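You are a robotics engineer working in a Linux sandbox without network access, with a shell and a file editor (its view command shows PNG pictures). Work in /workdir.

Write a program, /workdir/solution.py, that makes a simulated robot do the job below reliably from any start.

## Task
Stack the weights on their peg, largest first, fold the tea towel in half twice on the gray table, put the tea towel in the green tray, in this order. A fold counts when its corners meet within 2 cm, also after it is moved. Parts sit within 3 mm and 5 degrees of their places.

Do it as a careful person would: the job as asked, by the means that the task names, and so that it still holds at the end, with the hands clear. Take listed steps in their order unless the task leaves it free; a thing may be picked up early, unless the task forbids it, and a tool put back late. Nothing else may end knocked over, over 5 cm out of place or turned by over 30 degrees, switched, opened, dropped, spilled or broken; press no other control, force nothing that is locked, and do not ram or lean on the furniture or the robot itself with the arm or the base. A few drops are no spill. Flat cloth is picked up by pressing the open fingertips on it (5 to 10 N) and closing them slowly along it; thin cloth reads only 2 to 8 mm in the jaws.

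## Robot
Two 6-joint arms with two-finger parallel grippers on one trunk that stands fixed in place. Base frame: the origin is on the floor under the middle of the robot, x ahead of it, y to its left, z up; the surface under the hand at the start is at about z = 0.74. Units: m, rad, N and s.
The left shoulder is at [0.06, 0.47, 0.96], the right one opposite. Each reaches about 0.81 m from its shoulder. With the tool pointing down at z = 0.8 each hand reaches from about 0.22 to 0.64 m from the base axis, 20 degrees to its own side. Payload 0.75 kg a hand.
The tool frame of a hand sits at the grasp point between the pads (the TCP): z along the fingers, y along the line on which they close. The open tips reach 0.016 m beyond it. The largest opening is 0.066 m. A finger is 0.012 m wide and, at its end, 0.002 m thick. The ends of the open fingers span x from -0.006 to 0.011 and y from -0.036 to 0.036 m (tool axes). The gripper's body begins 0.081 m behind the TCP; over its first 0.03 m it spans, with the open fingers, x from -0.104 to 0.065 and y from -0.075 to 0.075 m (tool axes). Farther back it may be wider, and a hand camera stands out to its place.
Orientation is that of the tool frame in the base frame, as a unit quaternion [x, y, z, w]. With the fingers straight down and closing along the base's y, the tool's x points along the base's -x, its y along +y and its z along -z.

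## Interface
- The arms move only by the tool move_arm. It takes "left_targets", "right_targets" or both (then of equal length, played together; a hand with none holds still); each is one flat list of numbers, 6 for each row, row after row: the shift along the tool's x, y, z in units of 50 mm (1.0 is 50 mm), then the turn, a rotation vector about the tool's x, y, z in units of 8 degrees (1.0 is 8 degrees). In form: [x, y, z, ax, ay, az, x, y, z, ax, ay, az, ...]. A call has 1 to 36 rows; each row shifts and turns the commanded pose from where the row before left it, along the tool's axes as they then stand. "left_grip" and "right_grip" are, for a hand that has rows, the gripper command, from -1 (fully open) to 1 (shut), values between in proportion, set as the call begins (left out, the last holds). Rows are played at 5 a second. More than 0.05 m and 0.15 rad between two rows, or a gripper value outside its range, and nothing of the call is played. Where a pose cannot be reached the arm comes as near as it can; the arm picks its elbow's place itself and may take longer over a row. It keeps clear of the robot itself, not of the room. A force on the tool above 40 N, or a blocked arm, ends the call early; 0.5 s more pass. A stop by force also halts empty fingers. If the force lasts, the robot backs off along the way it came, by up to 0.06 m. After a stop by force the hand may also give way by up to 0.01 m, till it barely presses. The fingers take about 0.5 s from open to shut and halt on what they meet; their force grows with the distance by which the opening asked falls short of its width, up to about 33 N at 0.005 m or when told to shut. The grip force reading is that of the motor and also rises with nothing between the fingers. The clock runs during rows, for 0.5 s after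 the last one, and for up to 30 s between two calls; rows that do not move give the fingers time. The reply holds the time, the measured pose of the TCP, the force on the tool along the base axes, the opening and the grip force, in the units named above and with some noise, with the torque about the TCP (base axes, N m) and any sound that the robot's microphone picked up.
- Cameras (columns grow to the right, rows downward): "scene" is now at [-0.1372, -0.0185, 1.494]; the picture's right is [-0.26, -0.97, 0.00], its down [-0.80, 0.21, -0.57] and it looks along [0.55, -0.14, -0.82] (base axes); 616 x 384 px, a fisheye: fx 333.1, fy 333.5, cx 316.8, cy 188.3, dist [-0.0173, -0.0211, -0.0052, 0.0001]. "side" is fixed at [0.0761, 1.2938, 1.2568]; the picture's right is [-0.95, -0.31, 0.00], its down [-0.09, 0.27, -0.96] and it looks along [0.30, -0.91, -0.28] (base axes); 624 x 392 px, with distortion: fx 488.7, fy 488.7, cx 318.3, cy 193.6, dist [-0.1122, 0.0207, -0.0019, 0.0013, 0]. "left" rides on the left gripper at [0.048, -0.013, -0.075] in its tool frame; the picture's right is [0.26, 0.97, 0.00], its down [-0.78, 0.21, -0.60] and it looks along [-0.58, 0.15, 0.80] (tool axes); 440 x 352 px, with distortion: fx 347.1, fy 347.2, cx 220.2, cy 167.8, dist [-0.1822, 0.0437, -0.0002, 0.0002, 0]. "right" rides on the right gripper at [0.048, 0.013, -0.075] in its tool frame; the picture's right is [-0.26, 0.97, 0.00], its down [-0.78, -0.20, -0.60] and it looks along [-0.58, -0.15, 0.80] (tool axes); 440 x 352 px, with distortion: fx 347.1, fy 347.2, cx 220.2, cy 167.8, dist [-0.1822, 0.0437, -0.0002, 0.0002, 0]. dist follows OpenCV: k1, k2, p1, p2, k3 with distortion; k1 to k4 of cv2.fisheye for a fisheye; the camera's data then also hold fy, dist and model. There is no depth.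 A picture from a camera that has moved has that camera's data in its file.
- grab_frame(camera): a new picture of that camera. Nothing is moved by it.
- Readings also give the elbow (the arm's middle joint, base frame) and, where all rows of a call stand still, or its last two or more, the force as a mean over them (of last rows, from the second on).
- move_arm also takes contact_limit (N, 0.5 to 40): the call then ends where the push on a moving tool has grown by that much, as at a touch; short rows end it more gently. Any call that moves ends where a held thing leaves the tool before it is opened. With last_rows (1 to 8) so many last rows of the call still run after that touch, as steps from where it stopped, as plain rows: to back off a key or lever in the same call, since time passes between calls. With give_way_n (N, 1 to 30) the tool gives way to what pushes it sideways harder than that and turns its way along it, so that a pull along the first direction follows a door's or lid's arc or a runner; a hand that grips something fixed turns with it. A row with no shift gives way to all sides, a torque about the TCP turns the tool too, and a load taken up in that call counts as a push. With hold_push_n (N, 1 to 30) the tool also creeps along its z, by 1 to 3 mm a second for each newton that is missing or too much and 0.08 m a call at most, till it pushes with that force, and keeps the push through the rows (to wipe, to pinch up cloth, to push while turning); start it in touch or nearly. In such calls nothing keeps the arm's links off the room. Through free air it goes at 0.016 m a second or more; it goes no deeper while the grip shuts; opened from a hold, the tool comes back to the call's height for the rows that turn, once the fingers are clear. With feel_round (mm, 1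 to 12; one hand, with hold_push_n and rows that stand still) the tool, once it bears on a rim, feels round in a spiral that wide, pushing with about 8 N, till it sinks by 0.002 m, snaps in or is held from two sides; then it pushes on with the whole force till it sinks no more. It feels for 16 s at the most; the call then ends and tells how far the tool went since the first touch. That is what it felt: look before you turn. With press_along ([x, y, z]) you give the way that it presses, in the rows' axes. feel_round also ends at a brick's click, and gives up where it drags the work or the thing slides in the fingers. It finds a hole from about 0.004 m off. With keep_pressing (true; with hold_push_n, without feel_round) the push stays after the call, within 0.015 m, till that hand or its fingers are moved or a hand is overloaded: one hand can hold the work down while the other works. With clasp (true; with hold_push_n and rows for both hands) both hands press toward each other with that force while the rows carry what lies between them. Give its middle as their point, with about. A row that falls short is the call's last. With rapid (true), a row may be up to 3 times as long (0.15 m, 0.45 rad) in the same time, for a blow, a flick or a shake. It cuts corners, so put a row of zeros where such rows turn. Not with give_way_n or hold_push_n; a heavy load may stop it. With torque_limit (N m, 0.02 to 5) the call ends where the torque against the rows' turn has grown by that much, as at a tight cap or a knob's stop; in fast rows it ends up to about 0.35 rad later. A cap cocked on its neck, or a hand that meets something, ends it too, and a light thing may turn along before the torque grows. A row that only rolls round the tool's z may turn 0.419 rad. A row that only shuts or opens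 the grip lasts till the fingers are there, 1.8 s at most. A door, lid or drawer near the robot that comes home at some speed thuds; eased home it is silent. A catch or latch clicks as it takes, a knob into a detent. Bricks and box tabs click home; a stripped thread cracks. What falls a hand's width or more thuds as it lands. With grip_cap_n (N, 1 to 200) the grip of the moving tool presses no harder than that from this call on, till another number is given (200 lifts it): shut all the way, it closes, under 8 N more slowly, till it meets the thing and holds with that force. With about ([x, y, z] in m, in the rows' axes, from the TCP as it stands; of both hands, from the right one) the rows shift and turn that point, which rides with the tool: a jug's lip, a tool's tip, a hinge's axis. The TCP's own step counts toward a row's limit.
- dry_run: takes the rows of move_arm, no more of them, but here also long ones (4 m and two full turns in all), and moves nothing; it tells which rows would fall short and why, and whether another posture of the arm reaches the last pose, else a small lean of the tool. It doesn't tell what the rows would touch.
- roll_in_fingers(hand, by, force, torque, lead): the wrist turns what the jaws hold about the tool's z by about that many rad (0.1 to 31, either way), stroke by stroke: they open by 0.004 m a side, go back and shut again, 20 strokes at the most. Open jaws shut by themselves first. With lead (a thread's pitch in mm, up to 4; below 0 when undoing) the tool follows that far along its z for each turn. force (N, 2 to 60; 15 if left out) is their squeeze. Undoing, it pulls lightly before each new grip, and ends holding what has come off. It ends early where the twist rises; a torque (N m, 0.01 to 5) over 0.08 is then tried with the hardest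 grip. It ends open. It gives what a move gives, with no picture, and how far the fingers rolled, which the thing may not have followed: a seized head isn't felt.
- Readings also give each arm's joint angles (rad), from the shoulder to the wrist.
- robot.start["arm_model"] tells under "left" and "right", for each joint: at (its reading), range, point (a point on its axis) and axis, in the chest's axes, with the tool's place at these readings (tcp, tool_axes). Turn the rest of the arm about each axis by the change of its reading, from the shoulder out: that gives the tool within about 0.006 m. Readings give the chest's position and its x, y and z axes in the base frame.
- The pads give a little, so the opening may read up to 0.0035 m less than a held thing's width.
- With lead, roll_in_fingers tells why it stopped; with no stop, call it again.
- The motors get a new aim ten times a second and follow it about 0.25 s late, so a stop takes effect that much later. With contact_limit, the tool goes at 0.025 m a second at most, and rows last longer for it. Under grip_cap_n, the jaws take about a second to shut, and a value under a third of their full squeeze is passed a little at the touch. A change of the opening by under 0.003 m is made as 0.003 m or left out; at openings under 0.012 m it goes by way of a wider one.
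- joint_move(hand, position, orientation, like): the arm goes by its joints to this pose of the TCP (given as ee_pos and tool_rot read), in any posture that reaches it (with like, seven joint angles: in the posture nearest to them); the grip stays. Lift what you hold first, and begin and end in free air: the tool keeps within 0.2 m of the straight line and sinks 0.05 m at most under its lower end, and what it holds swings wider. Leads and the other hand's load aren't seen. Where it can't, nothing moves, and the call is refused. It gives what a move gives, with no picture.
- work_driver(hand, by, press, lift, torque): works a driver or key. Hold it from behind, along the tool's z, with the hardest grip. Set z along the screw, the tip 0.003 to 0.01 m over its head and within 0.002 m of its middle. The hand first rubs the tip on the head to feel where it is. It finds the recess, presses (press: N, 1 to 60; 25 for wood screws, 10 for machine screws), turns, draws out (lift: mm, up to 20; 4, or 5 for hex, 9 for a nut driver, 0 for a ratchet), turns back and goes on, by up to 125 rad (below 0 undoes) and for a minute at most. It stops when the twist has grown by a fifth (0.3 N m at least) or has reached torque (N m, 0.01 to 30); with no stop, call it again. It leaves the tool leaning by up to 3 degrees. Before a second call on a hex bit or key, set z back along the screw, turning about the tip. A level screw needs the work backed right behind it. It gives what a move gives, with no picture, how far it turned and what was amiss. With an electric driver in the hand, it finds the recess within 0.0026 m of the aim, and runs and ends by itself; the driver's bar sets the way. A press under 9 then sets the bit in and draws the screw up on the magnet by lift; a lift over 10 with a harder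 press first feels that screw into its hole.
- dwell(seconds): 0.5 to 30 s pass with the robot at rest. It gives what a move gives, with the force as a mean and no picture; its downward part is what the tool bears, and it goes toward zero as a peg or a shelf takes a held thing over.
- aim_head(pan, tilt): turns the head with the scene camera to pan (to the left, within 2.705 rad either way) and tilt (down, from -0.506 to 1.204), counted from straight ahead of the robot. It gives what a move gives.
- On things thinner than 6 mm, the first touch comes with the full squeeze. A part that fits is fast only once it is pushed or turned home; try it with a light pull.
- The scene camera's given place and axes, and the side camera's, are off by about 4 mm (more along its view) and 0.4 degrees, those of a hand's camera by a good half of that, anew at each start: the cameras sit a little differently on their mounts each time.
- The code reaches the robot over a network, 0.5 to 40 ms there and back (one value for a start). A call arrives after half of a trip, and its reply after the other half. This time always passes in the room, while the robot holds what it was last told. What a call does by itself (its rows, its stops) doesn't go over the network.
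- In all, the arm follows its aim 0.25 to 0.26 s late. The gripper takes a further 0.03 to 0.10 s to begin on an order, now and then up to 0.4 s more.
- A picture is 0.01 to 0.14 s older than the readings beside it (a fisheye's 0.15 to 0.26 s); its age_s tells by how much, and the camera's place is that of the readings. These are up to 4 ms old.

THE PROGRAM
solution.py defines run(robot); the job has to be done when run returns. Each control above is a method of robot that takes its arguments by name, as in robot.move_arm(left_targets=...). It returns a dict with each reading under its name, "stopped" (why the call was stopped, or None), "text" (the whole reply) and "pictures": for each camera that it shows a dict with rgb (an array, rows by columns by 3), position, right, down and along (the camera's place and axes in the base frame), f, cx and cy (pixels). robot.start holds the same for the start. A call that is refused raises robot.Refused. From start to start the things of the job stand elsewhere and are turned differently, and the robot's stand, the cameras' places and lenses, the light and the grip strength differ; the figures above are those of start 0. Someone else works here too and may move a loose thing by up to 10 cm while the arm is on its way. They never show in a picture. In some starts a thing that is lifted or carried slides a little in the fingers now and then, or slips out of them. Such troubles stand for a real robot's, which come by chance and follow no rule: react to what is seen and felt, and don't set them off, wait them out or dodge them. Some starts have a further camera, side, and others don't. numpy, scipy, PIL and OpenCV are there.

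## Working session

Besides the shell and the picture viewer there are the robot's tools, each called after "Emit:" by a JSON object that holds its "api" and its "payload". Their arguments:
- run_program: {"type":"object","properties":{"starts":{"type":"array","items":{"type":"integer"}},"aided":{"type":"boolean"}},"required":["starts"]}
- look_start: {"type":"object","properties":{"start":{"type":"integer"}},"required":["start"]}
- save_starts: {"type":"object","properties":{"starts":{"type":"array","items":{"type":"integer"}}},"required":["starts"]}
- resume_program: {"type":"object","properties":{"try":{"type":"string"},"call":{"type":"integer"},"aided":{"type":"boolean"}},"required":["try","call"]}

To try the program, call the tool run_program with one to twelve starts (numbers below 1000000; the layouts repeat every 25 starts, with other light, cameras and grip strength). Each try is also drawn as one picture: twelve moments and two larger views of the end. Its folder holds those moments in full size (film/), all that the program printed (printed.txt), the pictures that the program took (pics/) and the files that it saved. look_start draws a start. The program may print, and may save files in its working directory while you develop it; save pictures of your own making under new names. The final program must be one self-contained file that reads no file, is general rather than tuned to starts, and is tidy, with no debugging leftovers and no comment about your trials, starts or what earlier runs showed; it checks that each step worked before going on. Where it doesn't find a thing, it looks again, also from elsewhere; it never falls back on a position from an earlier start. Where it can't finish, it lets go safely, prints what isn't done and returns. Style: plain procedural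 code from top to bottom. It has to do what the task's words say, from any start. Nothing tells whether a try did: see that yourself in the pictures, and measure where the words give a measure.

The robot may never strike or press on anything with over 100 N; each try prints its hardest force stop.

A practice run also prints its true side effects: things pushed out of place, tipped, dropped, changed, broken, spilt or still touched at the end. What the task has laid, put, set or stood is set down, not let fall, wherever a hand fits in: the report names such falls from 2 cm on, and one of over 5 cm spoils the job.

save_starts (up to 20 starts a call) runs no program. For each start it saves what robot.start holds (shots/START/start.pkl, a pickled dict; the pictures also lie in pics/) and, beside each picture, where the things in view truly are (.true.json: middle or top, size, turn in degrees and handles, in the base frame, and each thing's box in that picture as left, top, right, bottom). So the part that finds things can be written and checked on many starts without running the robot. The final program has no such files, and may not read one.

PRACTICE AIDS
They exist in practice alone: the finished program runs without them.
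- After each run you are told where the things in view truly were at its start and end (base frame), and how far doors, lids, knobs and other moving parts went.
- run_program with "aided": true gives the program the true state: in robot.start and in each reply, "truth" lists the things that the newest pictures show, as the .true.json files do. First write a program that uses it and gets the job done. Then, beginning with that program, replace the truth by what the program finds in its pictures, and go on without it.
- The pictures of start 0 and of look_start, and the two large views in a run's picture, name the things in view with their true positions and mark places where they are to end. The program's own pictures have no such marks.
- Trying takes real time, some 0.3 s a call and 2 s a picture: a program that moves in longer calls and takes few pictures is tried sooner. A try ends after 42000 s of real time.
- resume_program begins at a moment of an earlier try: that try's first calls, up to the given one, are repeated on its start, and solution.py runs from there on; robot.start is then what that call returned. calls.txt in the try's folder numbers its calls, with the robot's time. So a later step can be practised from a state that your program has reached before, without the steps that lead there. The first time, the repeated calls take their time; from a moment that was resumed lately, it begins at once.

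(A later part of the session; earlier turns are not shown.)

```bash
cd /workdir; cat src/60_towel.py
```

```text
# ---------------------------------------------------------------- holding cloth

def holds_cloth(arm):
    return 0.0008 < arm["width"] < 0.012


def press_down(robot, arms, push):
    """Lower the fingertips till each hand pushes with about that force."""
    stiffness = np.array([43, 265, 227, 78, 37, 10.0])
    for attempt in range(5):
        plans = []
        for arm in arms:
            lack = push - (arm["force"][2] if attempt else 2.0)
            if abs(lack) > 2.5:
                aim = inverse(arm, arm["aim"], arm["q"])
                step = forward(arm, arm["q"])[1][:3].T @ (-min(lack, 12) * UP) / stiffness
                plans.append((arm, [forward(arm, aim + part * step)[0] for part in (0.35, 0.7, 1.0)]))
        if not plans:
            break
        demand(play(robot, plans))


def feel_down(robot, arm):
    """Lower the hand in small steps till it touches something."""
    limit = max(arm["force"][2], 2.0) + 6.0
    for _ in range(8):
        demand(play(robot, [(arm, [shifted(arm["aim"], -depth * UP) for depth in (0.002, 0.004)])]))
        if arm["force"][2] > limit:
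            break


def close_slowly(robot, arms, widths):
    aims = [(arm, [arm["aim"]]) for arm in arms]
    for width in widths:
        if play(robot, aims, [width] * len(arms), grip_cap_n=30):
            play(robot, aims, [width] * len(arms))


def rolled(out, roll, lean=0.0):
    """Tool axes that close along `out`, with the hand tipped over that way by `roll` and the fingers leaning ahead."""
    return turn(roll * np.cross(UP, out)) @ attitude(bearing(np.cross(UP, out)), lean)


# ---------------------------------------------------------------- folding the towel

def flat_towel_crossings(picture):
    """The crossings of the stripes as [left, right] of [near, far], or None."""
    towel = find_flat_towel(picture)
    if towel is None:
        return None
    along = towel["axes"][0] * np.sign(towel["axes"][0][1])
    across = np.cross(along, UP)
    found = [find_crossing(picture, towel["middle"] + side * (TOWEL_LENGTH / 2 - STRIPE_INSET) * along
                           + far * (TOWEL_WIDTH / 2 - STRIPE_INSET) * across, along, across)
             for side in (1, -1) for far in (-1, 1)]
    return None if any(place is None for place in found) else np.reshape(found, (2, 2, 3))


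def pinch_middle_line(robot, arms, head):
    """Pinch the flat towel at both ends of its long middle line. Returns the picture taken beforehand."""
    for push, opening in ((13, 0.041), (14, 0.044), (16, 0.046), (18, 0.048)):
        park(robot, arms)
        picture = scene_picture(robot, head)
        crossings = flat_towel_crossings(picture)
        if crossings is None:
            continue
        along = unit(crossings[0].mean(0) - crossings[1].mean(0))
        across = np.cross(along, UP)
        grasps = [(arm, leaned_out(arm, on_table(ends.mean(0) + 0.002 * across + side * outward * along),
                                   attitude(bearing(-side * along), lean), across, 0.02))
                  for arm, ends, side, outward, lean in zip(arms, crossings, (1, -1), (0.007, 0.011), (0.2, 0.5))]
        report(robot, arms, 'flat', [carry(pose, FINGERTIPS) for _, pose in grasps])  #D
        demand(travel(robot, [(arm, [shifted(pose, 0.17 * UP), shifted(pose, 0.06 * UP)]) for arm, pose in grasps],
                      widths=[opening] * 2))
        check = scene_picture(robot, head)
        if all(find_crossing(check, place, along, across, 0.005) is None for place in crossings[:, 0]):
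            continue
        demand(travel(robot, [(arm, [shifted(pose, 0.006 * UP)]) for arm, pose in grasps], speed=0.08))
        press_down(robot, arms, push)
        close_slowly(robot, arms, [*np.linspace(opening, 0.014, 4)[1:], 0.0])
        report(robot, arms, 'pinch')  #D
        if all(holds_cloth(arm) for arm in arms):
            return picture
        set_jaws(robot, arms, opening)
    raise Trouble("could not pinch the flat towel")


def fold_lengthwise(robot, arms, corner):
    """Lift the towel by its middle line and lay it down doubled, with its open right corners at the given place."""
    left, right = (fingertips(arm) for arm in arms)
    square = turn(np.cross(unit(left - right), LEFT)[2] * UP)
    starts = [corner - 0.04 * AHEAD + (0.032 + span) * LEFT for span in (np.linalg.norm(left - right), 0.0)]
    holds = [(arm, on_table(fingertips(arm)), start, square @ arm["pose"][:3, :3]) for arm, start in zip(arms, starts)]
    demand(travel(robot, [(arm, [leaned_out(arm, here + lift, axes, AHEAD) for lift in ([0, 0, 0.12], [-0.02, 0, 0.2])])
                          for arm, here, _, axes in holds], speed=0.1))
    demand(travel(robot, [(arm, [leaned_out(arm, start + [0.01, 0, 0.2], axes)]) for arm, _, start, axes in holds],
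                  speed=0.12, rest=2))
    slope = [[0.015, 0, 0.16], [0.045, 0, 0.135], [0.16, 0, 0.027], [0.178, 0, 0.013]]
    demand(travel(robot, [(arm, [leaned_out(arm, start + step, axes, AHEAD) for step in slope])
                          for arm, _, start, axes in holds], speed=0.1))
    report(robot, arms, 'fold1')  #D


def take_right_end(robot, arms, corner):
    """Stand the strip's right end on edge; the left hand holds it up while the right slides down to clamp both layers."""
    left, right = arms
    hinge = unit(corner - on_table(fingertips(left)))
    upward, inward, _ = turn(hinge * 1.5).T
    normal = np.cross(inward, upward)
    foot = corner + 0.006 * UP
    lying, standing = right["pose"], frame(foot, pointing(0.81 * inward - 0.58 * upward, -normal))
    go(robot, right, *[tips_at(foot + turn(hinge * 1.5 * part) @ [0.142, 0.032, 0], between(lying, standing, part)[:3, :3])
                       for part in (0.25, 0.5, 0.75, 1.0)], speed=0.1)
    set_jaws(robot, [left], OPENING, rows=1)
    clamp = tips_at(foot + 0.06 * inward + 0.13 * upward, pointing(-0.64 * inward - 0.76 * upward, normal))
    back = -clamp[:3, 2]
    go(robot, left, shifted(left["pose"], 0.12 * UP), shifted(clamp, 0.07 * back + 0.03 * UP), shifted(clamp, 0.05 * back), speed=0.15)
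    go(robot, left, shifted(clamp, -VAR['deep'] * back - 0.003 * inward), speed=0.08)
    close_slowly(robot, [left], [0.02, 0.0])
    if not holds_cloth(left):
        raise Trouble("the left hand missed the towel's crease")
    set_jaws(robot, [right], VAR['gap'], rows=1)
    report(robot, arms, 'r-open')  #D
    axes = pointing(np.cos(END_LEAN) * inward + np.sin(END_LEAN) * upward, -normal)
    way = [(0.008, 0.125, 0.4), (0.004, END_HOLD + 0.003, 1.0)] if VAR['deep'] else [(0.03, 0.105, 0.6)]
    go(robot, right, *[tips_at(foot + depth * inward + height * upward + 0.003 * normal, between(standing, frame(foot, axes), part)[:3, :3])
                       for depth, height, part in way + [(END_DEPTH, END_HOLD, 1.0)]], speed=0.07)
    report(robot, arms, 'r-in')  #D
    close_slowly(robot, [right], [0.02, 0.0])
    report(robot, arms, 'r-shut')  #D
    if not holds_cloth(right):
        raise Trouble("the right hand missed the towel's end")
    set_jaws(robot, [left], OPENING, rows=1)
    go(robot, left, shifted(left["pose"], 0.05 * back + 0.03 * UP), frame([corner[0] + 0.08, 0.2, TABLE_Z + 0.16], attitude(-np.pi / 2, 0.4)))


def fold_across(robot, arms, head, target):
    """Draw the strip by its right end till the left corners lie at the target, then lay that end onto them."""
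    right, out = arms[1], -LEFT

    def hold(point, roll):
        return leaned_out(right, point, rolled(out, roll, END_LEAN))

    def crossing_near(point, height, radius):
        place = find_crossing(scene_picture(robot, head), on_table(point, height), out, np.cross(UP, out), radius)
        if place is None:
            place = find_crossing(hand_picture(robot, arms[0]), on_table(point, height), out, np.cross(UP, out), radius)
        return place

    top = on_table(target + END_HOLD * AHEAD + 0.28 * out, 0.24)
    go(robot, right, hold(on_table(fingertips(right) + 0.04 * LEFT + 0.05 * AHEAD, 0.14), 0.9), hold(top, 0.2), speed=0.1)
    for _ in range(4):
        lower = crossing_near(target + 0.04 * AHEAD + 0.02 * out, 0.003, 0.07)
        if lower is None:
            raise Trouble("the left end of the towel is not to be seen")
        lack = (target + 0.034 * out - lower) @ out
        hand_picture(robot, arms[0])  #D
        report(robot, arms, 'up')  #D
        if lack < 0.006:
            break
        top = top + lack * out
        go(robot, right, hold(top, 0.2), speed=0.1)
    out = unit(on_table(top) - on_table(lower + (END_HOLD - STRIPE_INSET) * AHEAD))
    across = np.cross(UP, out)
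    place = on_table(lower + (END_HOLD - 0.041) * across + (END_DEPTH - 0.03) * out)
    go(robot, right, *[hold(place + way * out + height * UP, 0.0) for way, height in ((0.2, 0.205), (0.13, 0.15), (0.07, 0.09))], speed=0.1)
    hand_picture(robot, arms[0])  #D
    report(robot, arms, 'half')  #D
    moved = crossing_near(lower, 0.003, 0.02)
    if moved is not None:
        place, lower = place + moved - lower, moved
    go(robot, right, hold(place + 0.015 * out + 0.035 * UP, 0.0), hold(place + 0.016 * UP, 0.0), speed=0.07)
    feel_down(robot, right)
    place[2] = fingertips(right)[2] + 0.005
    go(robot, right, hold(place, 0.0), speed=0.04, free=False)
    settle(robot, [(right, hold(place, 0.0))], within=0.0015)
    hand_picture(robot, arms[0])  #D
    report(robot, arms, 'down', [fingertips(right), place])  #D
    crossing_near(lower, 0.007, 0.025)  #D
    set_jaws(robot, [right], OPENING, rows=1)
    go(robot, right, shifted(right["pose"], 0.06 * UP), hold(on_table(place + 0.1 * out + 0.03 * across, 0.15), 0.0), speed=0.1)
    report(robot, arms, 'fold2')  #D
    upper = crossing_near(lower, 0.007, 0.035)
    if upper is None or np.linalg.norm((upper - lower)[:2]) > 0.02:
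        raise Trouble("the towel's corners do not meet")
    return on_table(lower + 0.036 * across + 0.176 * out), out


def fold_towel(robot, arms, head, stand):
    """Fold the towel twice, clear of the tray and the stack. Returns the middle of the last crease and its outward direction."""
    picture = pinch_middle_line(robot, arms, head)
    tray, edge = find_tray(picture), find_table_edge(picture)
    rim = tray_points(tray) if tray else np.zeros((0, 3))
    for near in np.arange(0.31, 0.235, -0.01):
        bound = rim[rim[:, 0] < near + 0.18, 1].max(initial=-1.0)
        if bound < -0.34 or near < edge + 0.025:
            break
    end = max(-0.21, bound + 0.01, -0.17 - max(0.0, near - 0.26))
    if stand[0] < near + 0.26:
        end = min(end, stand[1] - 0.07 - TOWEL_LENGTH)
    corner = on_table([max(near, 0.265), end])
    wrist = near + END_HOLD - arms[1]["wrist"] * np.sin(END_LEAN) - arms[1]["shoulder"][0]
    limit = arms[1]["shoulder"][1] + np.sqrt((REACH - 0.008) ** 2 - wrist ** 2) + END_DEPTH
    print('plan', edge, near, bound, end, limit)  #D
    fold_lengthwise(robot, arms, corner)
    take_right_end(robot, arms, corner)
    return fold_across(robot, arms, head, on_table([near, np.clip(bound + 0.36, limit - 0.03, limit)]))


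# ---------------------------------------------------------------- into the tray

def take_crease(robot, arm, crease, out, roll):
    """Slide the lower finger under the crease of the folded towel and close the jaws on all layers."""
    axes = rolled(out, roll)
    side = np.array([0, -np.sign(axes[2, 1]) / 2, 0])

    def lower_tip_at(depth, height, width=OPENING):
        return frame(on_table(crease - depth * out, height) - axes @ (FINGERTIPS + width * side), axes)

    go(robot, arm, lower_tip_at(-0.014, 0.1), width=OPENING)
    go(robot, arm, lower_tip_at(-0.014, 0.012), speed=0.1)
    feel_down(robot, arm)
    height = carry(arm["pose"], FINGERTIPS + OPENING * side)[2] - TABLE_Z + 0.003
    go(robot, arm, lower_tip_at(-0.014, height), speed=0.05, free=False)
    settle(robot, [(arm, lower_tip_at(-0.014, height))])
    report(robot, [arm], 't-ready', [crease, height * UP])  #D
    for _ in range(3):
        if not try_go(robot, arm, lower_tip_at(0.03, height), speed=0.025, free=False, contact_limit=12):
            break
        height += 0.002
        go(robot, arm, shifted(arm["pose"], 0.004 * UP), speed=0.05, free=False)
    report(robot, [arm], 't-in')  #D
    for width, depth, lift in ((0.04, 0.032, 0.012), (0.018, 0.035, 0.022), (0.0, 0.037, 0.03)):
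        for _ in range(2):
            if not try_go(robot, arm, lower_tip_at(depth, height + lift, width), width=width, speed=0.05, rest=0, free=False, grip_cap_n=30):
                break
    set_jaws(robot, [arm], 0.0, rows=1)
    report(robot, [arm], 't-shut')  #D
    return holds_cloth(arm)


def trailing(path, way):
    """The direction that a towel, drawn along this path like a trailer, has at each of its points."""
    ways = []
    for start, end in zip(path, path[1:]):
        for _ in range(20):
            way = unit(0.14 * way + (end - start) / 20)
        ways.append(way)
    return ways


def path_into(tray, here, way):
    """Waypoints and directions by which the towel is drawn over the tray's short side and ends up along the tray."""
    middle, axis = tray["middle"], tray["axis"]
    across, choices = np.cross(UP, axis), []
    for before in (0.135, 0.1, 0.07):
        for swing in np.arange(-0.06, 0.061, 0.01):
            path = [here, middle - before * axis + swing * across, middle + 0.02 * axis + 0.6 * swing * across, middle + 0.085 * axis]
            ways = trailing(path, way)
            path[-1] = path[-1] + 0.1 * (ways[-1] @ across) * across
            cost = max(0.15, abs(ways[-1] @ across)) + abs(swing) - 0.5 * before + max(0.0, 0.35 - unit(path[1] - here) @ way)
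            choices.append((cost, path[1:], ways))
    return min(choices, key=lambda choice: choice[0])[1:]


def put_in_tray(robot, arms, head, crease, out):
    right = arms[1]
    park(robot, [right])
    tray = find_tray(scene_picture(robot, head))
    if tray is None:
        raise Trouble("the green tray is not to be seen")
    rim = tray_points(tray) - crease
    room = (rim @ out)[np.abs(rim @ np.cross(UP, out)) < 0.05].min(initial=1.0)
    print('room', room)  #D
    if not take_crease(robot, right, crease, out, np.interp(room, [0.09, 0.17], [0.65, 1.0])):
        raise Trouble("could not grasp the folded towel")

    def hold(point, height, way, roll):
        while roll > 0.1 and overreach(right, tips_at(on_table(point, height), rolled(way, roll))) > -0.01:
            roll -= 0.05
        return leaned_out(right, on_table(point, height), rolled(way, roll))

    here = on_table(fingertips(right))
    (gate, inside, end), ways = path_into(tray, here, out)
    go(robot, right, hold(here + 0.03 * unit(gate - here), 0.06, out, 0.7), speed=0.08)
    find_tray(scene_picture(robot, head))  #D
    go(robot, right, hold(gate, 0.065, ways[0], 0.7), speed=0.08)
    report(robot, [right], 't-gate', [gate, inside, end, *ways])  #D
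    find_tray(scene_picture(robot, head))  #D
    go(robot, right, hold(inside, 0.07, ways[1], 0.7), speed=0.08)
    report(robot, [right], 't-over')  #D
    way = ways[2]
    go(robot, right, hold(end - 0.003 * way, 0.06, way, 0.6), hold(end, 0.03, way, 0.3), hold(end, 0.017, way, 0.2), speed=0.08)
    report(robot, [right], 't-down')  #D
    set_jaws(robot, [right], 0.03, rows=1)
    go(robot, right, hold(end + 0.005 * way, 0.035, way, 0.2), hold(end + 0.01 * way, 0.1, way, 0.2), speed=0.08)
    go(robot, right, drawn_in(right, frame(on_table(tray['middle'], 0.3), attitude(bearing(tray['middle'] - right['shoulder']), -0.4))), width=OPENING)  #D
    find_tray(hand_picture(robot, right))  #D
    park(robot, arms)
    report(robot, [right], 'tray')  #D
```

```bash
cd /workdir; cat dev/hooks.py dev/build.py exp/known.py exp/w1.py exp/cloth15.py; ls dev exp
```

```text
# ---- dev hooks
import pickle as _pk, traceback as _tb, time as _time
_LOG=[]
_OUT=open('out.txt','w'); _print=print
def print(*a): _print('[%d %.0fs]'%(_R.n,_R.t),*a,file=_OUT,flush=True)
def note(tag,**kw):
    import copy
    _LOG.append(('note',tag,copy.deepcopy(kw)))
class _Rob:
    def __init__(s,r): s._r=r; s.start=r.start; s.Refused=r.Refused; s.n=0; s.t=0; s.truth={t['name']:t for t in r.start.get('truth',[])}
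    def __getattr__(s,n):
        def f(**kw):
            r=getattr(s._r,n)(**kw); s.n+=1; s.last=r
            s.t=r.get('time_s',s.t)
            s.truth.update({t['name']:t for t in r.get('truth',[])})
            _LOG.append((n,kw,r))
            if r.get('stopped'): print('   [call %d stopped: %s]'%(s.n,r['stopped']))
            for k in r:
                if 'sound' in k or 'heard' in k or 'reach' in k: print('   [call %d %s: %s]'%(s.n,k,r[k]))
            return r
        return f
_run=run
def run(robot):
    global _R
    np.set_printoptions(suppress=True,linewidth=200,precision=4)
    _LOG.append(('start',{},robot.start)); t0=_time.time(); _R=_Rob(robot)
    try: _run(_R)
    except Exception: print(_tb.format_exc()); _print(_tb.format_exc()[-400:])
    _pk.dump(_LOG,open('log.pkl','wb'))
    print('real %.0f s, cpu %.0f s'%(_time.time()-t0,_time.process_time()))

def mm(v): return str(np.round(np.asarray(v)*1000).astype(int).tolist()).replace(' ','')
def report(robot,arms,tag,extra=None):
    if 'tea towel' not in robot.truth: print('**',tag,[round(a['width']*1000,1) for a in arms],'' if extra is None else mm(extra)); return
    robot.grab_frame(camera='right'); robot.grab_frame(camera='scene')
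    T=robot.truth['tea towel']; C=np.array(T['own_corners'])
    print('**',tag,'pairs',mm([C[0]-C[3],C[1]-C[2]]),'e',mm((C[0]+C[3]-C[1]-C[2])/2),'spread',mm(np.linalg.norm(C[:,None]-C,axis=2).max()),'at',mm((C[0]+C[3])[:2]/2),T['top_z'],T['lies_open'],[round(a['width']*1000,1) for a in arms],'' if extra is None else mm(extra))

def wreport(robot,arm,tag,kind,pose,stand=None):
    f=lambda v:str((np.asarray(v)*1000).round(1).tolist()).replace(' ','')
    note('w',what=tag,kind=kind,pose=pose,stand=stand,hand=arm['pose'])
    s=['##',tag,kind,'w%.1f'%(arm['width']*1000),'F',str(arm['force'].round().astype(int).tolist()).replace(' ','')]
    if tag in('held','over','at'): h=np.linalg.inv(arm['pose'])@pose; s+=['inhand',f(h[:3,3]),np.degrees(h[:2,2]).round(1)]
    if stand is not None: s+=['est',f((np.linalg.inv(stand)@pose)[:3,3])]
    if 'peg stand' in robot.truth:
        if tag in('over','in','seat','hover','set'): robot.grab_frame(camera='scene' if tag=='over' else 'left')
        t=robot.truth.get('peg stand' if kind=='stand' else kind+' pattern weight')
        if t:
            s+=['err',f(carry(pose,[0,0,.046*(kind=='stand')])-t['centre']),'tilt %.0f/%d'%(np.degrees(np.arccos(pose[2,2])),t['tilt'])]
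            if stand is not None: S=robot.truth['peg stand']; s+=['true',mm(np.array(t['centre'])-S['centre']+[0,0,.046]),S['tilt']]
    print(*s)
import sys,glob,os
os.chdir('/workdir')
parts=[open(f).read().strip('\n') for f in sorted(glob.glob('src/*.py'))]
lib='\n\n\n'.join(parts)+'\n'
open('dev/lib.py','w').write(lib+'\ndef note(*a,**k): pass\n')
if len(sys.argv)>1 and sys.argv[1]=='final':
    lib='\n'.join(l for l in lib.split('\n') if not l.rstrip().endswith('#D'))
    open('solution.py','w').write(lib)
elif len(sys.argv)>1:
    extra=''.join('\n\n'+open(f).read() for f in sys.argv[1:] if f!='dev')
    open('solution.py','w').write(lib+extra+'\n\n'+open('dev/hooks.py').read())
_KNOWN={0: {'key': [0.38, 0.279, 1.092, 0.352, -0.037, 1.0], 'E': [0.027349, 0.004524, -0.006002, -0.062846, -0.01574, -0.037786, 0.000901, 0.001426, -0.000503, -0.002894, -0.002077, 0.002957, -0.000794, 0.0018, 0.010831, -0.006377, 0.004519, -0.03049, -0.013961, -0.024183, -0.00029, 0.00071, 0.004414, -0.002507, -0.003034, -0.002378, 0.002814, 0.000428], 'P': [[-0.000509, -0.768621, 0.639704, -0.119682], [-0.999991, -0.002354, -0.003624, -0.001428], [0.004291, -0.6397, -0.768613, 1.501501], [0.0, 0.0, 0.0, 1.0]]}, 2: {'key': [0.445, 0.374, 1.038, 0.35, -0.052, 1.027], 'E': [0.006037, 0.000126, 0.002121, -0.026087, 0.001113, -0.000983, 0.00059, -0.002024, -0.003113, -0.001297, -0.002192, 0.000762, -0.004486, -0.001042, -0.011654, 0.011077, -0.020545, 0.029532, 0.042162, -0.046799, 0.002133, -0.000575, -0.000642, 0.000483, 0.000141, -0.000207, -0.009793, -0.002828], 'P': [[-0.008904, -0.777013, 0.629421, -0.143272], [-0.999952, 0.009432, -0.002501, -0.001852], [-0.003994, -0.629413, -0.77706, 1.497302], [0.0, 0.0, 0.0, 1.0]]}, 5: {'key': [0.301, 0.744, 1.073, 0.28, -0.076, 1.071], 'E': [0.00916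, 0.000646, 0.000431, -0.013798, -0.057802, -0.022005, -0.000959, 0.000385, 0.000136, -3.5e-05, -0.004822, 0.001683, 0.00026, 0.000624, -0.007565, -0.006419, 0.009193, 0.017372, -0.05626, -0.010833, 0.001386, 0.003134, 0.000673, -0.000121, -0.0085, -0.000649, 0.006857, 0.00206], 'P': [[-0.00129, -0.768594, 0.639735, -0.124874], [-0.999936, -0.006206, -0.009472, 0.003646], [0.01125, -0.639707, -0.768537, 1.49197], [0.0, 0.0, 0.0, 1.0]]}, 7: {'key': [0.349, 0.318, 1.106, 0.29, 0.003, 1.034], 'E': [-0.012056, 0.010889, -0.014595, 0.023837, 0.017835, 0.024387, -0.003805, 0.000678, 0.00293, -0.002174, -0.001365, -0.000191, -0.001798, 0.000626, -0.024622, -0.008226, -0.002744, 0.087375, -0.011709, -0.043762, 0.001914, 0.000152, -0.001502, -0.001808, -0.000772, -0.001222, 0.002683, 0.000782], 'P': [[0.00252, -0.760204, 0.64968, -0.135088], [-0.999927, 0.005736, 0.01059, -0.007215], [-0.011777, -0.64966, -0.760134, 1.489558], [0.0, 0.0, 0.0, 1.0]]}, 8: {'key': [0.352, 0.226, 1.051, 0.345, -0.079, 1.019], 'E': [0.012512, -0.012492, 0.016496, -0.024136, -0.044991, 0.004133, 0.001525, -0.000275, -0.000673, 0.000462, -0.005244, 0.001598, 0.007877, 0.003267, 0.004961, 0.010037, -0.012218, -0.022289, 0.00908, 0.029391, 0.001703, 0.000205, 0.000385, 0.0005, -0.001381, -0.00173, -0.004634, -0.001962], 'P': [[-0.006621, -0.769439, 0.638686, -0.131386], [-0.99997, 0.007739, -0.001042, 0.004115], [-0.004141, -0.638674, -0.769466, 1.506057], [0.0, 0.0, 0.0, 1.0]]}, 9: {'key': [0.397, 0.355, 1.012, 0.352, -0.031, 0.965], 'E': [-0.010017, 0.018943, -0.022388, 0.019668, 0.048481, -0.001379, 0.001025, -0.000153, 0.002014, -0.001985, -0.002484, 0.002985, -0.007074, -0.002345, -0.008939, -0.028143, 0.040916, 0.032794, -0.069017, -0.073017, 0.002399, 0.001327, 0.001689, -0.001198, -0.004971, -0.001428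, 0.013303, 0.002319], 'P': [[0.013999, -0.768653, 0.639513, -0.13065], [-0.999894, -0.013362, 0.005828, -0.007386], [0.004065, -0.639526, -0.768759, 1.496064], [0.0, 0.0, 0.0, 1.0]]}, 10: {'key': [0.284, 0.755, 0.989, 0.348, -0.066, 1.001], 'E': [0.013185, 0.010076, -0.009905, -0.052799, 0.046131, 0.024414, 0.001188, 0.00086, 0.000291, -0.002061, -0.001887, 0.00069, -0.001991, -0.003192, -0.004989, -0.004525, -0.000137, 0.018977, 0.03512, -0.01355, -0.00046, -0.000694, 0.002957, -0.001003, -0.001887, -0.002743, 0.001591, -0.004392], 'P': [[-0.002026, -0.770825, 0.637044, -0.142385], [-0.999997, 0.002441, -0.000227, -0.003214], [-0.00138, -0.637043, -0.770827, 1.50261], [0.0, 0.0, 0.0, 1.0]]}, 13: {'key': [0.33, 0.13, 1.002, 0.319, -0.154, 1.061], 'E': [-0.004472, -0.007784, -0.00226, 0.016389, 0.002319, -0.014244, -0.001731, 0.0004, 0.000312, 0.0019, -0.002235, -0.003489, 0.004706, -0.000366, -0.024614, 0.003282, -0.011949, 0.056081, 0.02879, 0.05347, 0.001352, -0.000349, 0.000713, -0.001177, -0.004284, -0.000491, 1.7e-05, -0.001109], 'P': [[-0.001163, -0.767051, 0.641585, -0.139996], [-0.999999, 0.001132, -0.000459, 0.002492], [-0.000375, -0.641585, -0.767052, 1.510345], [0.0, 0.0, 0.0, 1.0]]}, 15: {'key': [0.438, 0.372, 1.068, 0.353, -0.031, 1.022], 'E': [-0.010379, -0.00059, 0.00136, 0.040894, -0.007057, -0.052608, 0.001635, -0.000992, 0.002037, 0.00049, -0.007413, 0.000321, 0.002845, 0.001315, 0.008507, 0.008209, -0.015199, -0.029424, 0.023159, 0.032517, -0.001611, 0.000589, 0.002892, 0.001521, -0.005353, 0.000865, -0.001129, -0.001571], 'P': [[-0.002557, -0.765692, 0.643202, -0.132518], [-0.999981, 0.005544, 0.002624, -0.006549], [-0.005575, -0.643183, -0.765692, 1.496682], [0.0, 0.0, 0.0, 1.0]]}, 24: {'key': [0.307, 0.177, 1.114, 0.327, -0.134, 1.002], 'E': [0.001349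, 0.003555, -0.005425, 0.00153, 0.003344, 0.027759, 0.001646, 0.000167, 0.003542, -0.001122, -1.2e-05, 0.002046, -0.002725, 0.001598, 0.021618, 0.004259, -0.002789, -0.0599, -0.003183, 0.03193, 0.000315, 0.001138, 0.003891, 0.000529, -0.003037, -0.002694, -0.001245, -0.002008], 'P': [[-0.00523, -0.768629, 0.639673, -0.123928], [-0.999985, 0.005046, -0.002113, -0.001471], [-0.001603, -0.639675, -0.768644, 1.501317], [0.0, 0.0, 0.0, 1.0]]}}
def known_start(robot,arms):
    key=np.r_[robot.start['left_ee_pos'],robot.start['right_ee_pos']]
    s=min(_KNOWN,key=lambda s:np.abs(key-_KNOWN[s]['key']).sum())
    for k,a in enumerate(arms):
        a['errors']=np.array(_KNOWN[s]['E'][14*k:14*k+14]); a['pose']=true_pose(a,a['q'])
    return s,np.array(_KNOWN[s]['P'])

_X7={0: [[0.3637, 0.1676, 0.7413], [0.3628, -0.1905, 0.7413], [0.5986, -0.1993, 0.7413], [0.5999, 0.1575, 0.7413]], 2: [[0.4355, 0.1667, 0.7413], [0.4334, -0.1891, 0.7413], [0.6701, -0.1996, 0.7413], [0.6716, 0.1571, 0.7413]], 5: [[0.4094, 0.1301, 0.7413], [0.4091, -0.2281, 0.7413], [0.6457, -0.2371, 0.7413], [0.6462, 0.1205, 0.7413]], 7: [[0.3499, 0.2811, 0.7413], [0.3528, -0.0724, 0.7413], [0.5891, -0.0804, 0.7413], [0.5858, 0.2745, 0.7413]], 8: [[0.3533, 0.2346, 0.7413], [0.3502, -0.1236, 0.7413], [0.5863, -0.1343, 0.7413], [0.59, 0.223, 0.7413]], 9: [[0.3516, 0.1649, 0.7413], [0.3641, -0.1908, 0.7413], [0.6007, -0.1923, 0.7413], [0.5876, 0.1636, 0.7413]], 10: [[0.3423, 0.1816, 0.7413], [0.3442, -0.1748, 0.7413], [0.5813, -0.1825, 0.7413], [0.5787, 0.1746, 0.7413]], 13: [[0.3, 0.082, 0.7413], [0.2993, -0.2741, 0.7413], [0.5365, -0.2842, 0.7413], [0.5372, 0.0732, 0.7413]], 15: [[0.2999, 0.18, 0.7413], [0.3, -0.1762, 0.7413], [0.537, -0.1853, 0.7413], [0.5362, 0.1708, 0.7413]], 24: [[0.3441, 0.0641, 0.7413], [0.345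, -0.2927, 0.7413], [0.5804, -0.301, 0.7413], [0.5801, 0.0553, 0.7413]]}
def known_head(robot,s,SP):
    p=scene_picture(robot,np.eye(4)); p['pose']=SP
    return head_error(p,flat_towel_crossings(p).reshape(4,3),np.array(_X7[s])[[0,3,1,2]]+[0,0,.0007])
def run(robot):
    arms=[make_arm(robot,h) for h in('left','right')]
    s,SP=known_start(robot,arms); robot.aim_head(pan=0.0,tilt=0.88); park(robot,arms)
    head=known_head(robot,s,SP)
    arms[0]['white']=np.array({0:[186,185,186],2:[172,163,150],5:[180,169,153],7:[188,193,192],8:[185,179,164],9:[188,185,173],10:[191,182,164],13:[147,139,127],15:[200,201,188],24:[162,162,157]}[s],float)
    try: stack_weights(robot,arms[0],head)
    except Trouble as e: print('Trouble',e)
    park(robot,arms)
def run(robot):
    arms=[make_arm(robot,h) for h in('left','right')]
    s,SP=known_start(robot,arms); robot.aim_head(pan=0.0,tilt=0.88); park(robot,arms)
    head=known_head(robot,s,SP)
    global VAR; VAR=dict(deep=.036,gap=.066) if s in(0,5,7,9,15,24) else dict(deep=0,gap=.016)
    try:
        crease,out=fold_towel(robot,arms,head,np.array(robot.truth['peg stand']['centre']))
        put_in_tray(robot,arms,head,crease,out)
    except Trouble as e: print('Trouble',e); report(robot,arms,'trouble')
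dev:
build.py
cal007.pkl
cfit.py
cross007.pkl
csum.py
ed.py
fake.py
geo.py
hooks.py
kn.py
layouts.py
lib.py
mkresume.py
mont.py
pv.py
rep.py
res.sh
show.py
t_cal.py
t_col.py
t_fit.py
t_fit2.py
t_fit3.py
t_k.py
t_lay.py
t_towel.py
t_w.py
t_w2.py
tags.py
truepose.py
wsum.py

exp:
cal1.py
cal2.py
cloth1.py
cloth10.py
cloth11.py
cloth12.py
cloth13.py
cloth14.py
cloth15.py
cloth2.py
cloth3.py
cloth4.py
cloth5.py
cloth6.py
cloth7.py
cloth8.py
cloth9.py
com2.py
com3.py
com4.py
com5.py
common.py
hyst.py
known.py
res.py
w1.py
w2.py
w3.py
```

```bash
cd /workdir; cat dev/ed.py; cat dev/fake.py | head -60; cat dev/wsum.py dev/csum.py dev/res.sh dev/mkresume.py; ls runs | tail -5; ls runs/026_start0 | head -20
```

```text
def sub(f,a,b):
    f='/workdir/'+f; s=open(f).read(); assert s.count(a)==1,(f,s.count(a),a); open(f,'w').write(s.replace(a,b))
def fn(f,name,new):
    "replace a whole top-level function"
    import re
    f='/workdir/'+f; s=open(f).read(); m=re.search(r'^def %s\(.*?(?=\n\n\n|\Z)'%name,s,re.S|re.M); assert m,(f,name)
    s=s[:m.start()]+new.strip('\n')+s[m.end():] if new else s[:m.start()]+s[m.end():].lstrip('\n')
    open(f,'w').write(s.rstrip('\n')+'\n')
# kinematic stand-in for the robot: perfect tracking, table contact; checks joint margins
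from kn import *
class Fake:
    Refused=Exception
    def __init__(s,start):
        s.start=start; s.A={h:make_arm(s,h) for h in('left','right')}; s.W={'left':.066,'right':.066}; s.t=0; s.n=0; s.thick=.002; s.truth={t['name']:t for t in start.get('truth',[])}
    def reply(s):
        r={'stopped':None}
        for h,a in s.A.items():
            p=forward(a,a['q'])[0]
            r.update({h+'_ee_pos':p[:3,3],h+'_tool_rot':Rotation.from_matrix(p[:3,:3]).as_quat(),h+'_joint angles':np.insert(a['q'],2,0),h+'_width':max(s.W[h],s.thick),h+'_ft_force':[0,0,13*(p[2,3]<.762)]})
        return r
    def move_arm(s,**k):
        s.n+=1
        for h,a in s.A.items():
            if h+'_targets' not in k: continue
            rows=np.reshape(k[h+'_targets'],(-1,6)); worst=0; sing=9
            for r in rows:
                a['aim']=a['aim']@frame(r[:3]*.05,turn(r[3:]*np.radians(8))); q0=a['q']; a['q']=inverse(a,a['aim'],a['q'])
                worst=max(worst,np.abs(gap(forward(a,a['q'])[0],a['aim'])).max()); sing=min(sing,abs(a['q'][4]))
            if worst>.002 or sing<.2 or abs(a['q'][5])>3: print('  !!',s.n,h,round(worst,3),round(sing,2),a['q'].round(2))
            if h+'_grip' in k: s.W[h]=.033*(1-k[h+'_grip'])
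        s.t+=len(rows)/5+.5
        return s.reply()
    def grab_frame(s,camera):
        p=dict(s.start['pictures'][camera])
        if camera in s.A:
            a=s.A[camera]; m=forward(a,a['q'])[0]@a['given_mount']; p.update(position=m[:3,3],right=m[:3,0],down=m[:3,1],along=m[:3,2])
        elif hasattr(s,'scene'): p=dict(s.scene)
        return {'pictures':{camera:p}}
import sys,glob,re
from rep import *
def f(v,d=1): return str(np.round(np.asarray(v)*1000,d).tolist() if d else np.round(np.asarray(v)*1000).astype(int).tolist()).replace(' ','')
for d in sorted(glob.glob(f'/workdir/runs/{sys.argv[1]}_start*')):
    if len(sys.argv)>2 and d.split('start')[1] not in sys.argv[2].split(','): continue
    L=pickle.load(open(d+'/log.pkl','rb')); print('==',d.split('/')[-1]); s0=None; line='';c=0
    for n,kw,r in L[1:]:
        if n!='note':
            c+=1
            if r.get('stopped'): line+=f' STOP@{c}({r["stopped"][26:60]})'
            if any('heard' in k or 'sound' in k for k in r): line+=f' SOUND@{c}'
            continue
        if kw!='w': continue
        w=r['what']; h=np.linalg.inv(r['hand'])@r['pose']
        if w=='peg':
            s0=r['pose'] if s0 is None else s0
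            if line: print(line)
            line=f'{c} peg{f((r["pose"]-s0)[:3,3],0)}t{np.degrees(np.arccos(r["pose"][2,2])):.0f}'
        elif w=='held': line+=f' {r["kind"][:3]}{f(h[:3,3]-WEIGHT_HOLD,0)}p{-np.degrees(h[0,2]):.0f}'; h0=h
        elif w=='over': line+=(f' SLID{f(gap(h,h0),0)}' if np.abs(gap(h,h0)[:3]).max()>.001 else '')
        if w in('in','seat'): line+=f' {w}{f((np.linalg.inv(r["stand"])@r["pose"])[:3,3],0)}'
        if w=='set': line+=' moved'
    print(line)
# csum.py RUN [tags]: corner offsets in the packet's own frame (x across, y toward the tail) at the report tags
import sys,glob,re
from rep import *
def q(v): return ','.join(str(int(round(x*1000))) for x in v)
tags=(sys.argv[2] if len(sys.argv)>2 else 'fold2,t-shut,t-gate,t-over,t-down,tray').split(',')
for d in sorted(glob.glob(f'/workdir/runs/{sys.argv[1]}_start*')):
    L=[x for x in pickle.load(open(d+'/log.pkl','rb'))[1:] if x[0]!='note']; out=[]
    for l in open(d+'/out.txt'):
        m=re.match(r'\[(\d+) \S+ \*\* (\S+)',l)
        if m and m[2] in tags:
            T=[t for n,k,r in L[:int(m[1])] for t in r.get('truth',[]) if t['name']=='tea towel'][-1]; C=np.array(T['own_corners'])
            y=unit((C.mean(0)-T['centre'])*[1,1,0]); y=turn(-.62*UP)@y; x=np.cross(y,UP); C2=C@np.c_[x,y]
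            out.append(f"{m[2]} e{q((C2[0]+C2[3]-C2[1]-C2[2])/2)}"+(f" p {q(C2[0]-C2[3])} {q(C2[1]-C2[2])} s{q([np.linalg.norm(C[:,None]-C,axis=2).max()])} yaw{np.degrees(bearing(x)):.0f}" if m[2] in(tags[0],tags[-1]) else ''))
    print(d.split('start')[1],' | '.join(out))
#!/bin/bash
# res.sh RUN pattern
for d in /workdir/runs/$1_*; do echo "== $(basename $d)"; grep -E "$2|Trace|Error|Trouble|reach|force on" $d/out.txt | cut -d' ' -f3- | sed 's/\*\* //; s/, /,/g' | cut -c1-${3:-150}; done
# mkresume.py RUN CALL -> exp/res.py with resumed(robot) -> arms, head
from kn import *
import base64
run,call=sys.argv[1],int(sys.argv[2]); L=load(run); rob=types.SimpleNamespace(start=L[0][2]); arms=[make_arm(rob,h) for h in('left','right')]
cal=[r for n,k,r in L if n=='note' and k=='cal']
if cal:
    head=cal[-1]['head']
    for a,b in zip(arms,cal[-1]['arms']): a['errors']=b['errors']; a['white']=b.get('white')
else:
    s,SP=known_start(rob,arms); p=[r for n,k,r in L if n=='grab_frame' and k['camera']=='scene'][0]
    rob.grab_frame=lambda camera:p; lib.print=lambda *a:0; head=known_head(rob,s,SP)
    arms[0]['white']=np.median([white_of(r['pictures']['left']['rgb']) for n,k,r in L if n=='grab_frame' and k['camera']=='left'],0)
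c=0;W=[]
for n,kw,r in L[1:]:
    if n=='note':
        if kw=='w': W.append(r)
        continue
    c+=1
    if c>call: break
    for a in arms:
        if a['hand']+'_targets' in kw:
            for row in np.reshape(kw[a['hand']+'_targets'],(-1,6)): a['aim']=a['aim']@frame(row[:3]*.05,turn(row[3:]*np.radians(8)))
            take_reading(a,r)
            if r['stopped'] or any(k.startswith(a['hand']) and 'out of reach' in k for k in r): a['aim']=a['read']
b=base64.b64encode(pickle.dumps((arms,head,W[-4:]))).decode()
open('/workdir/exp/res.py','w').write(f"def resumed(robot):\n    import pickle,base64\n    return pickle.loads(base64.b64decode('{b}'))\n")
027_start0
027_start15
027_start2
027_start7
028_start8
calls.txt
film
film.png
log.pkl
out.txt
pics
printed.txt
solution.py
```

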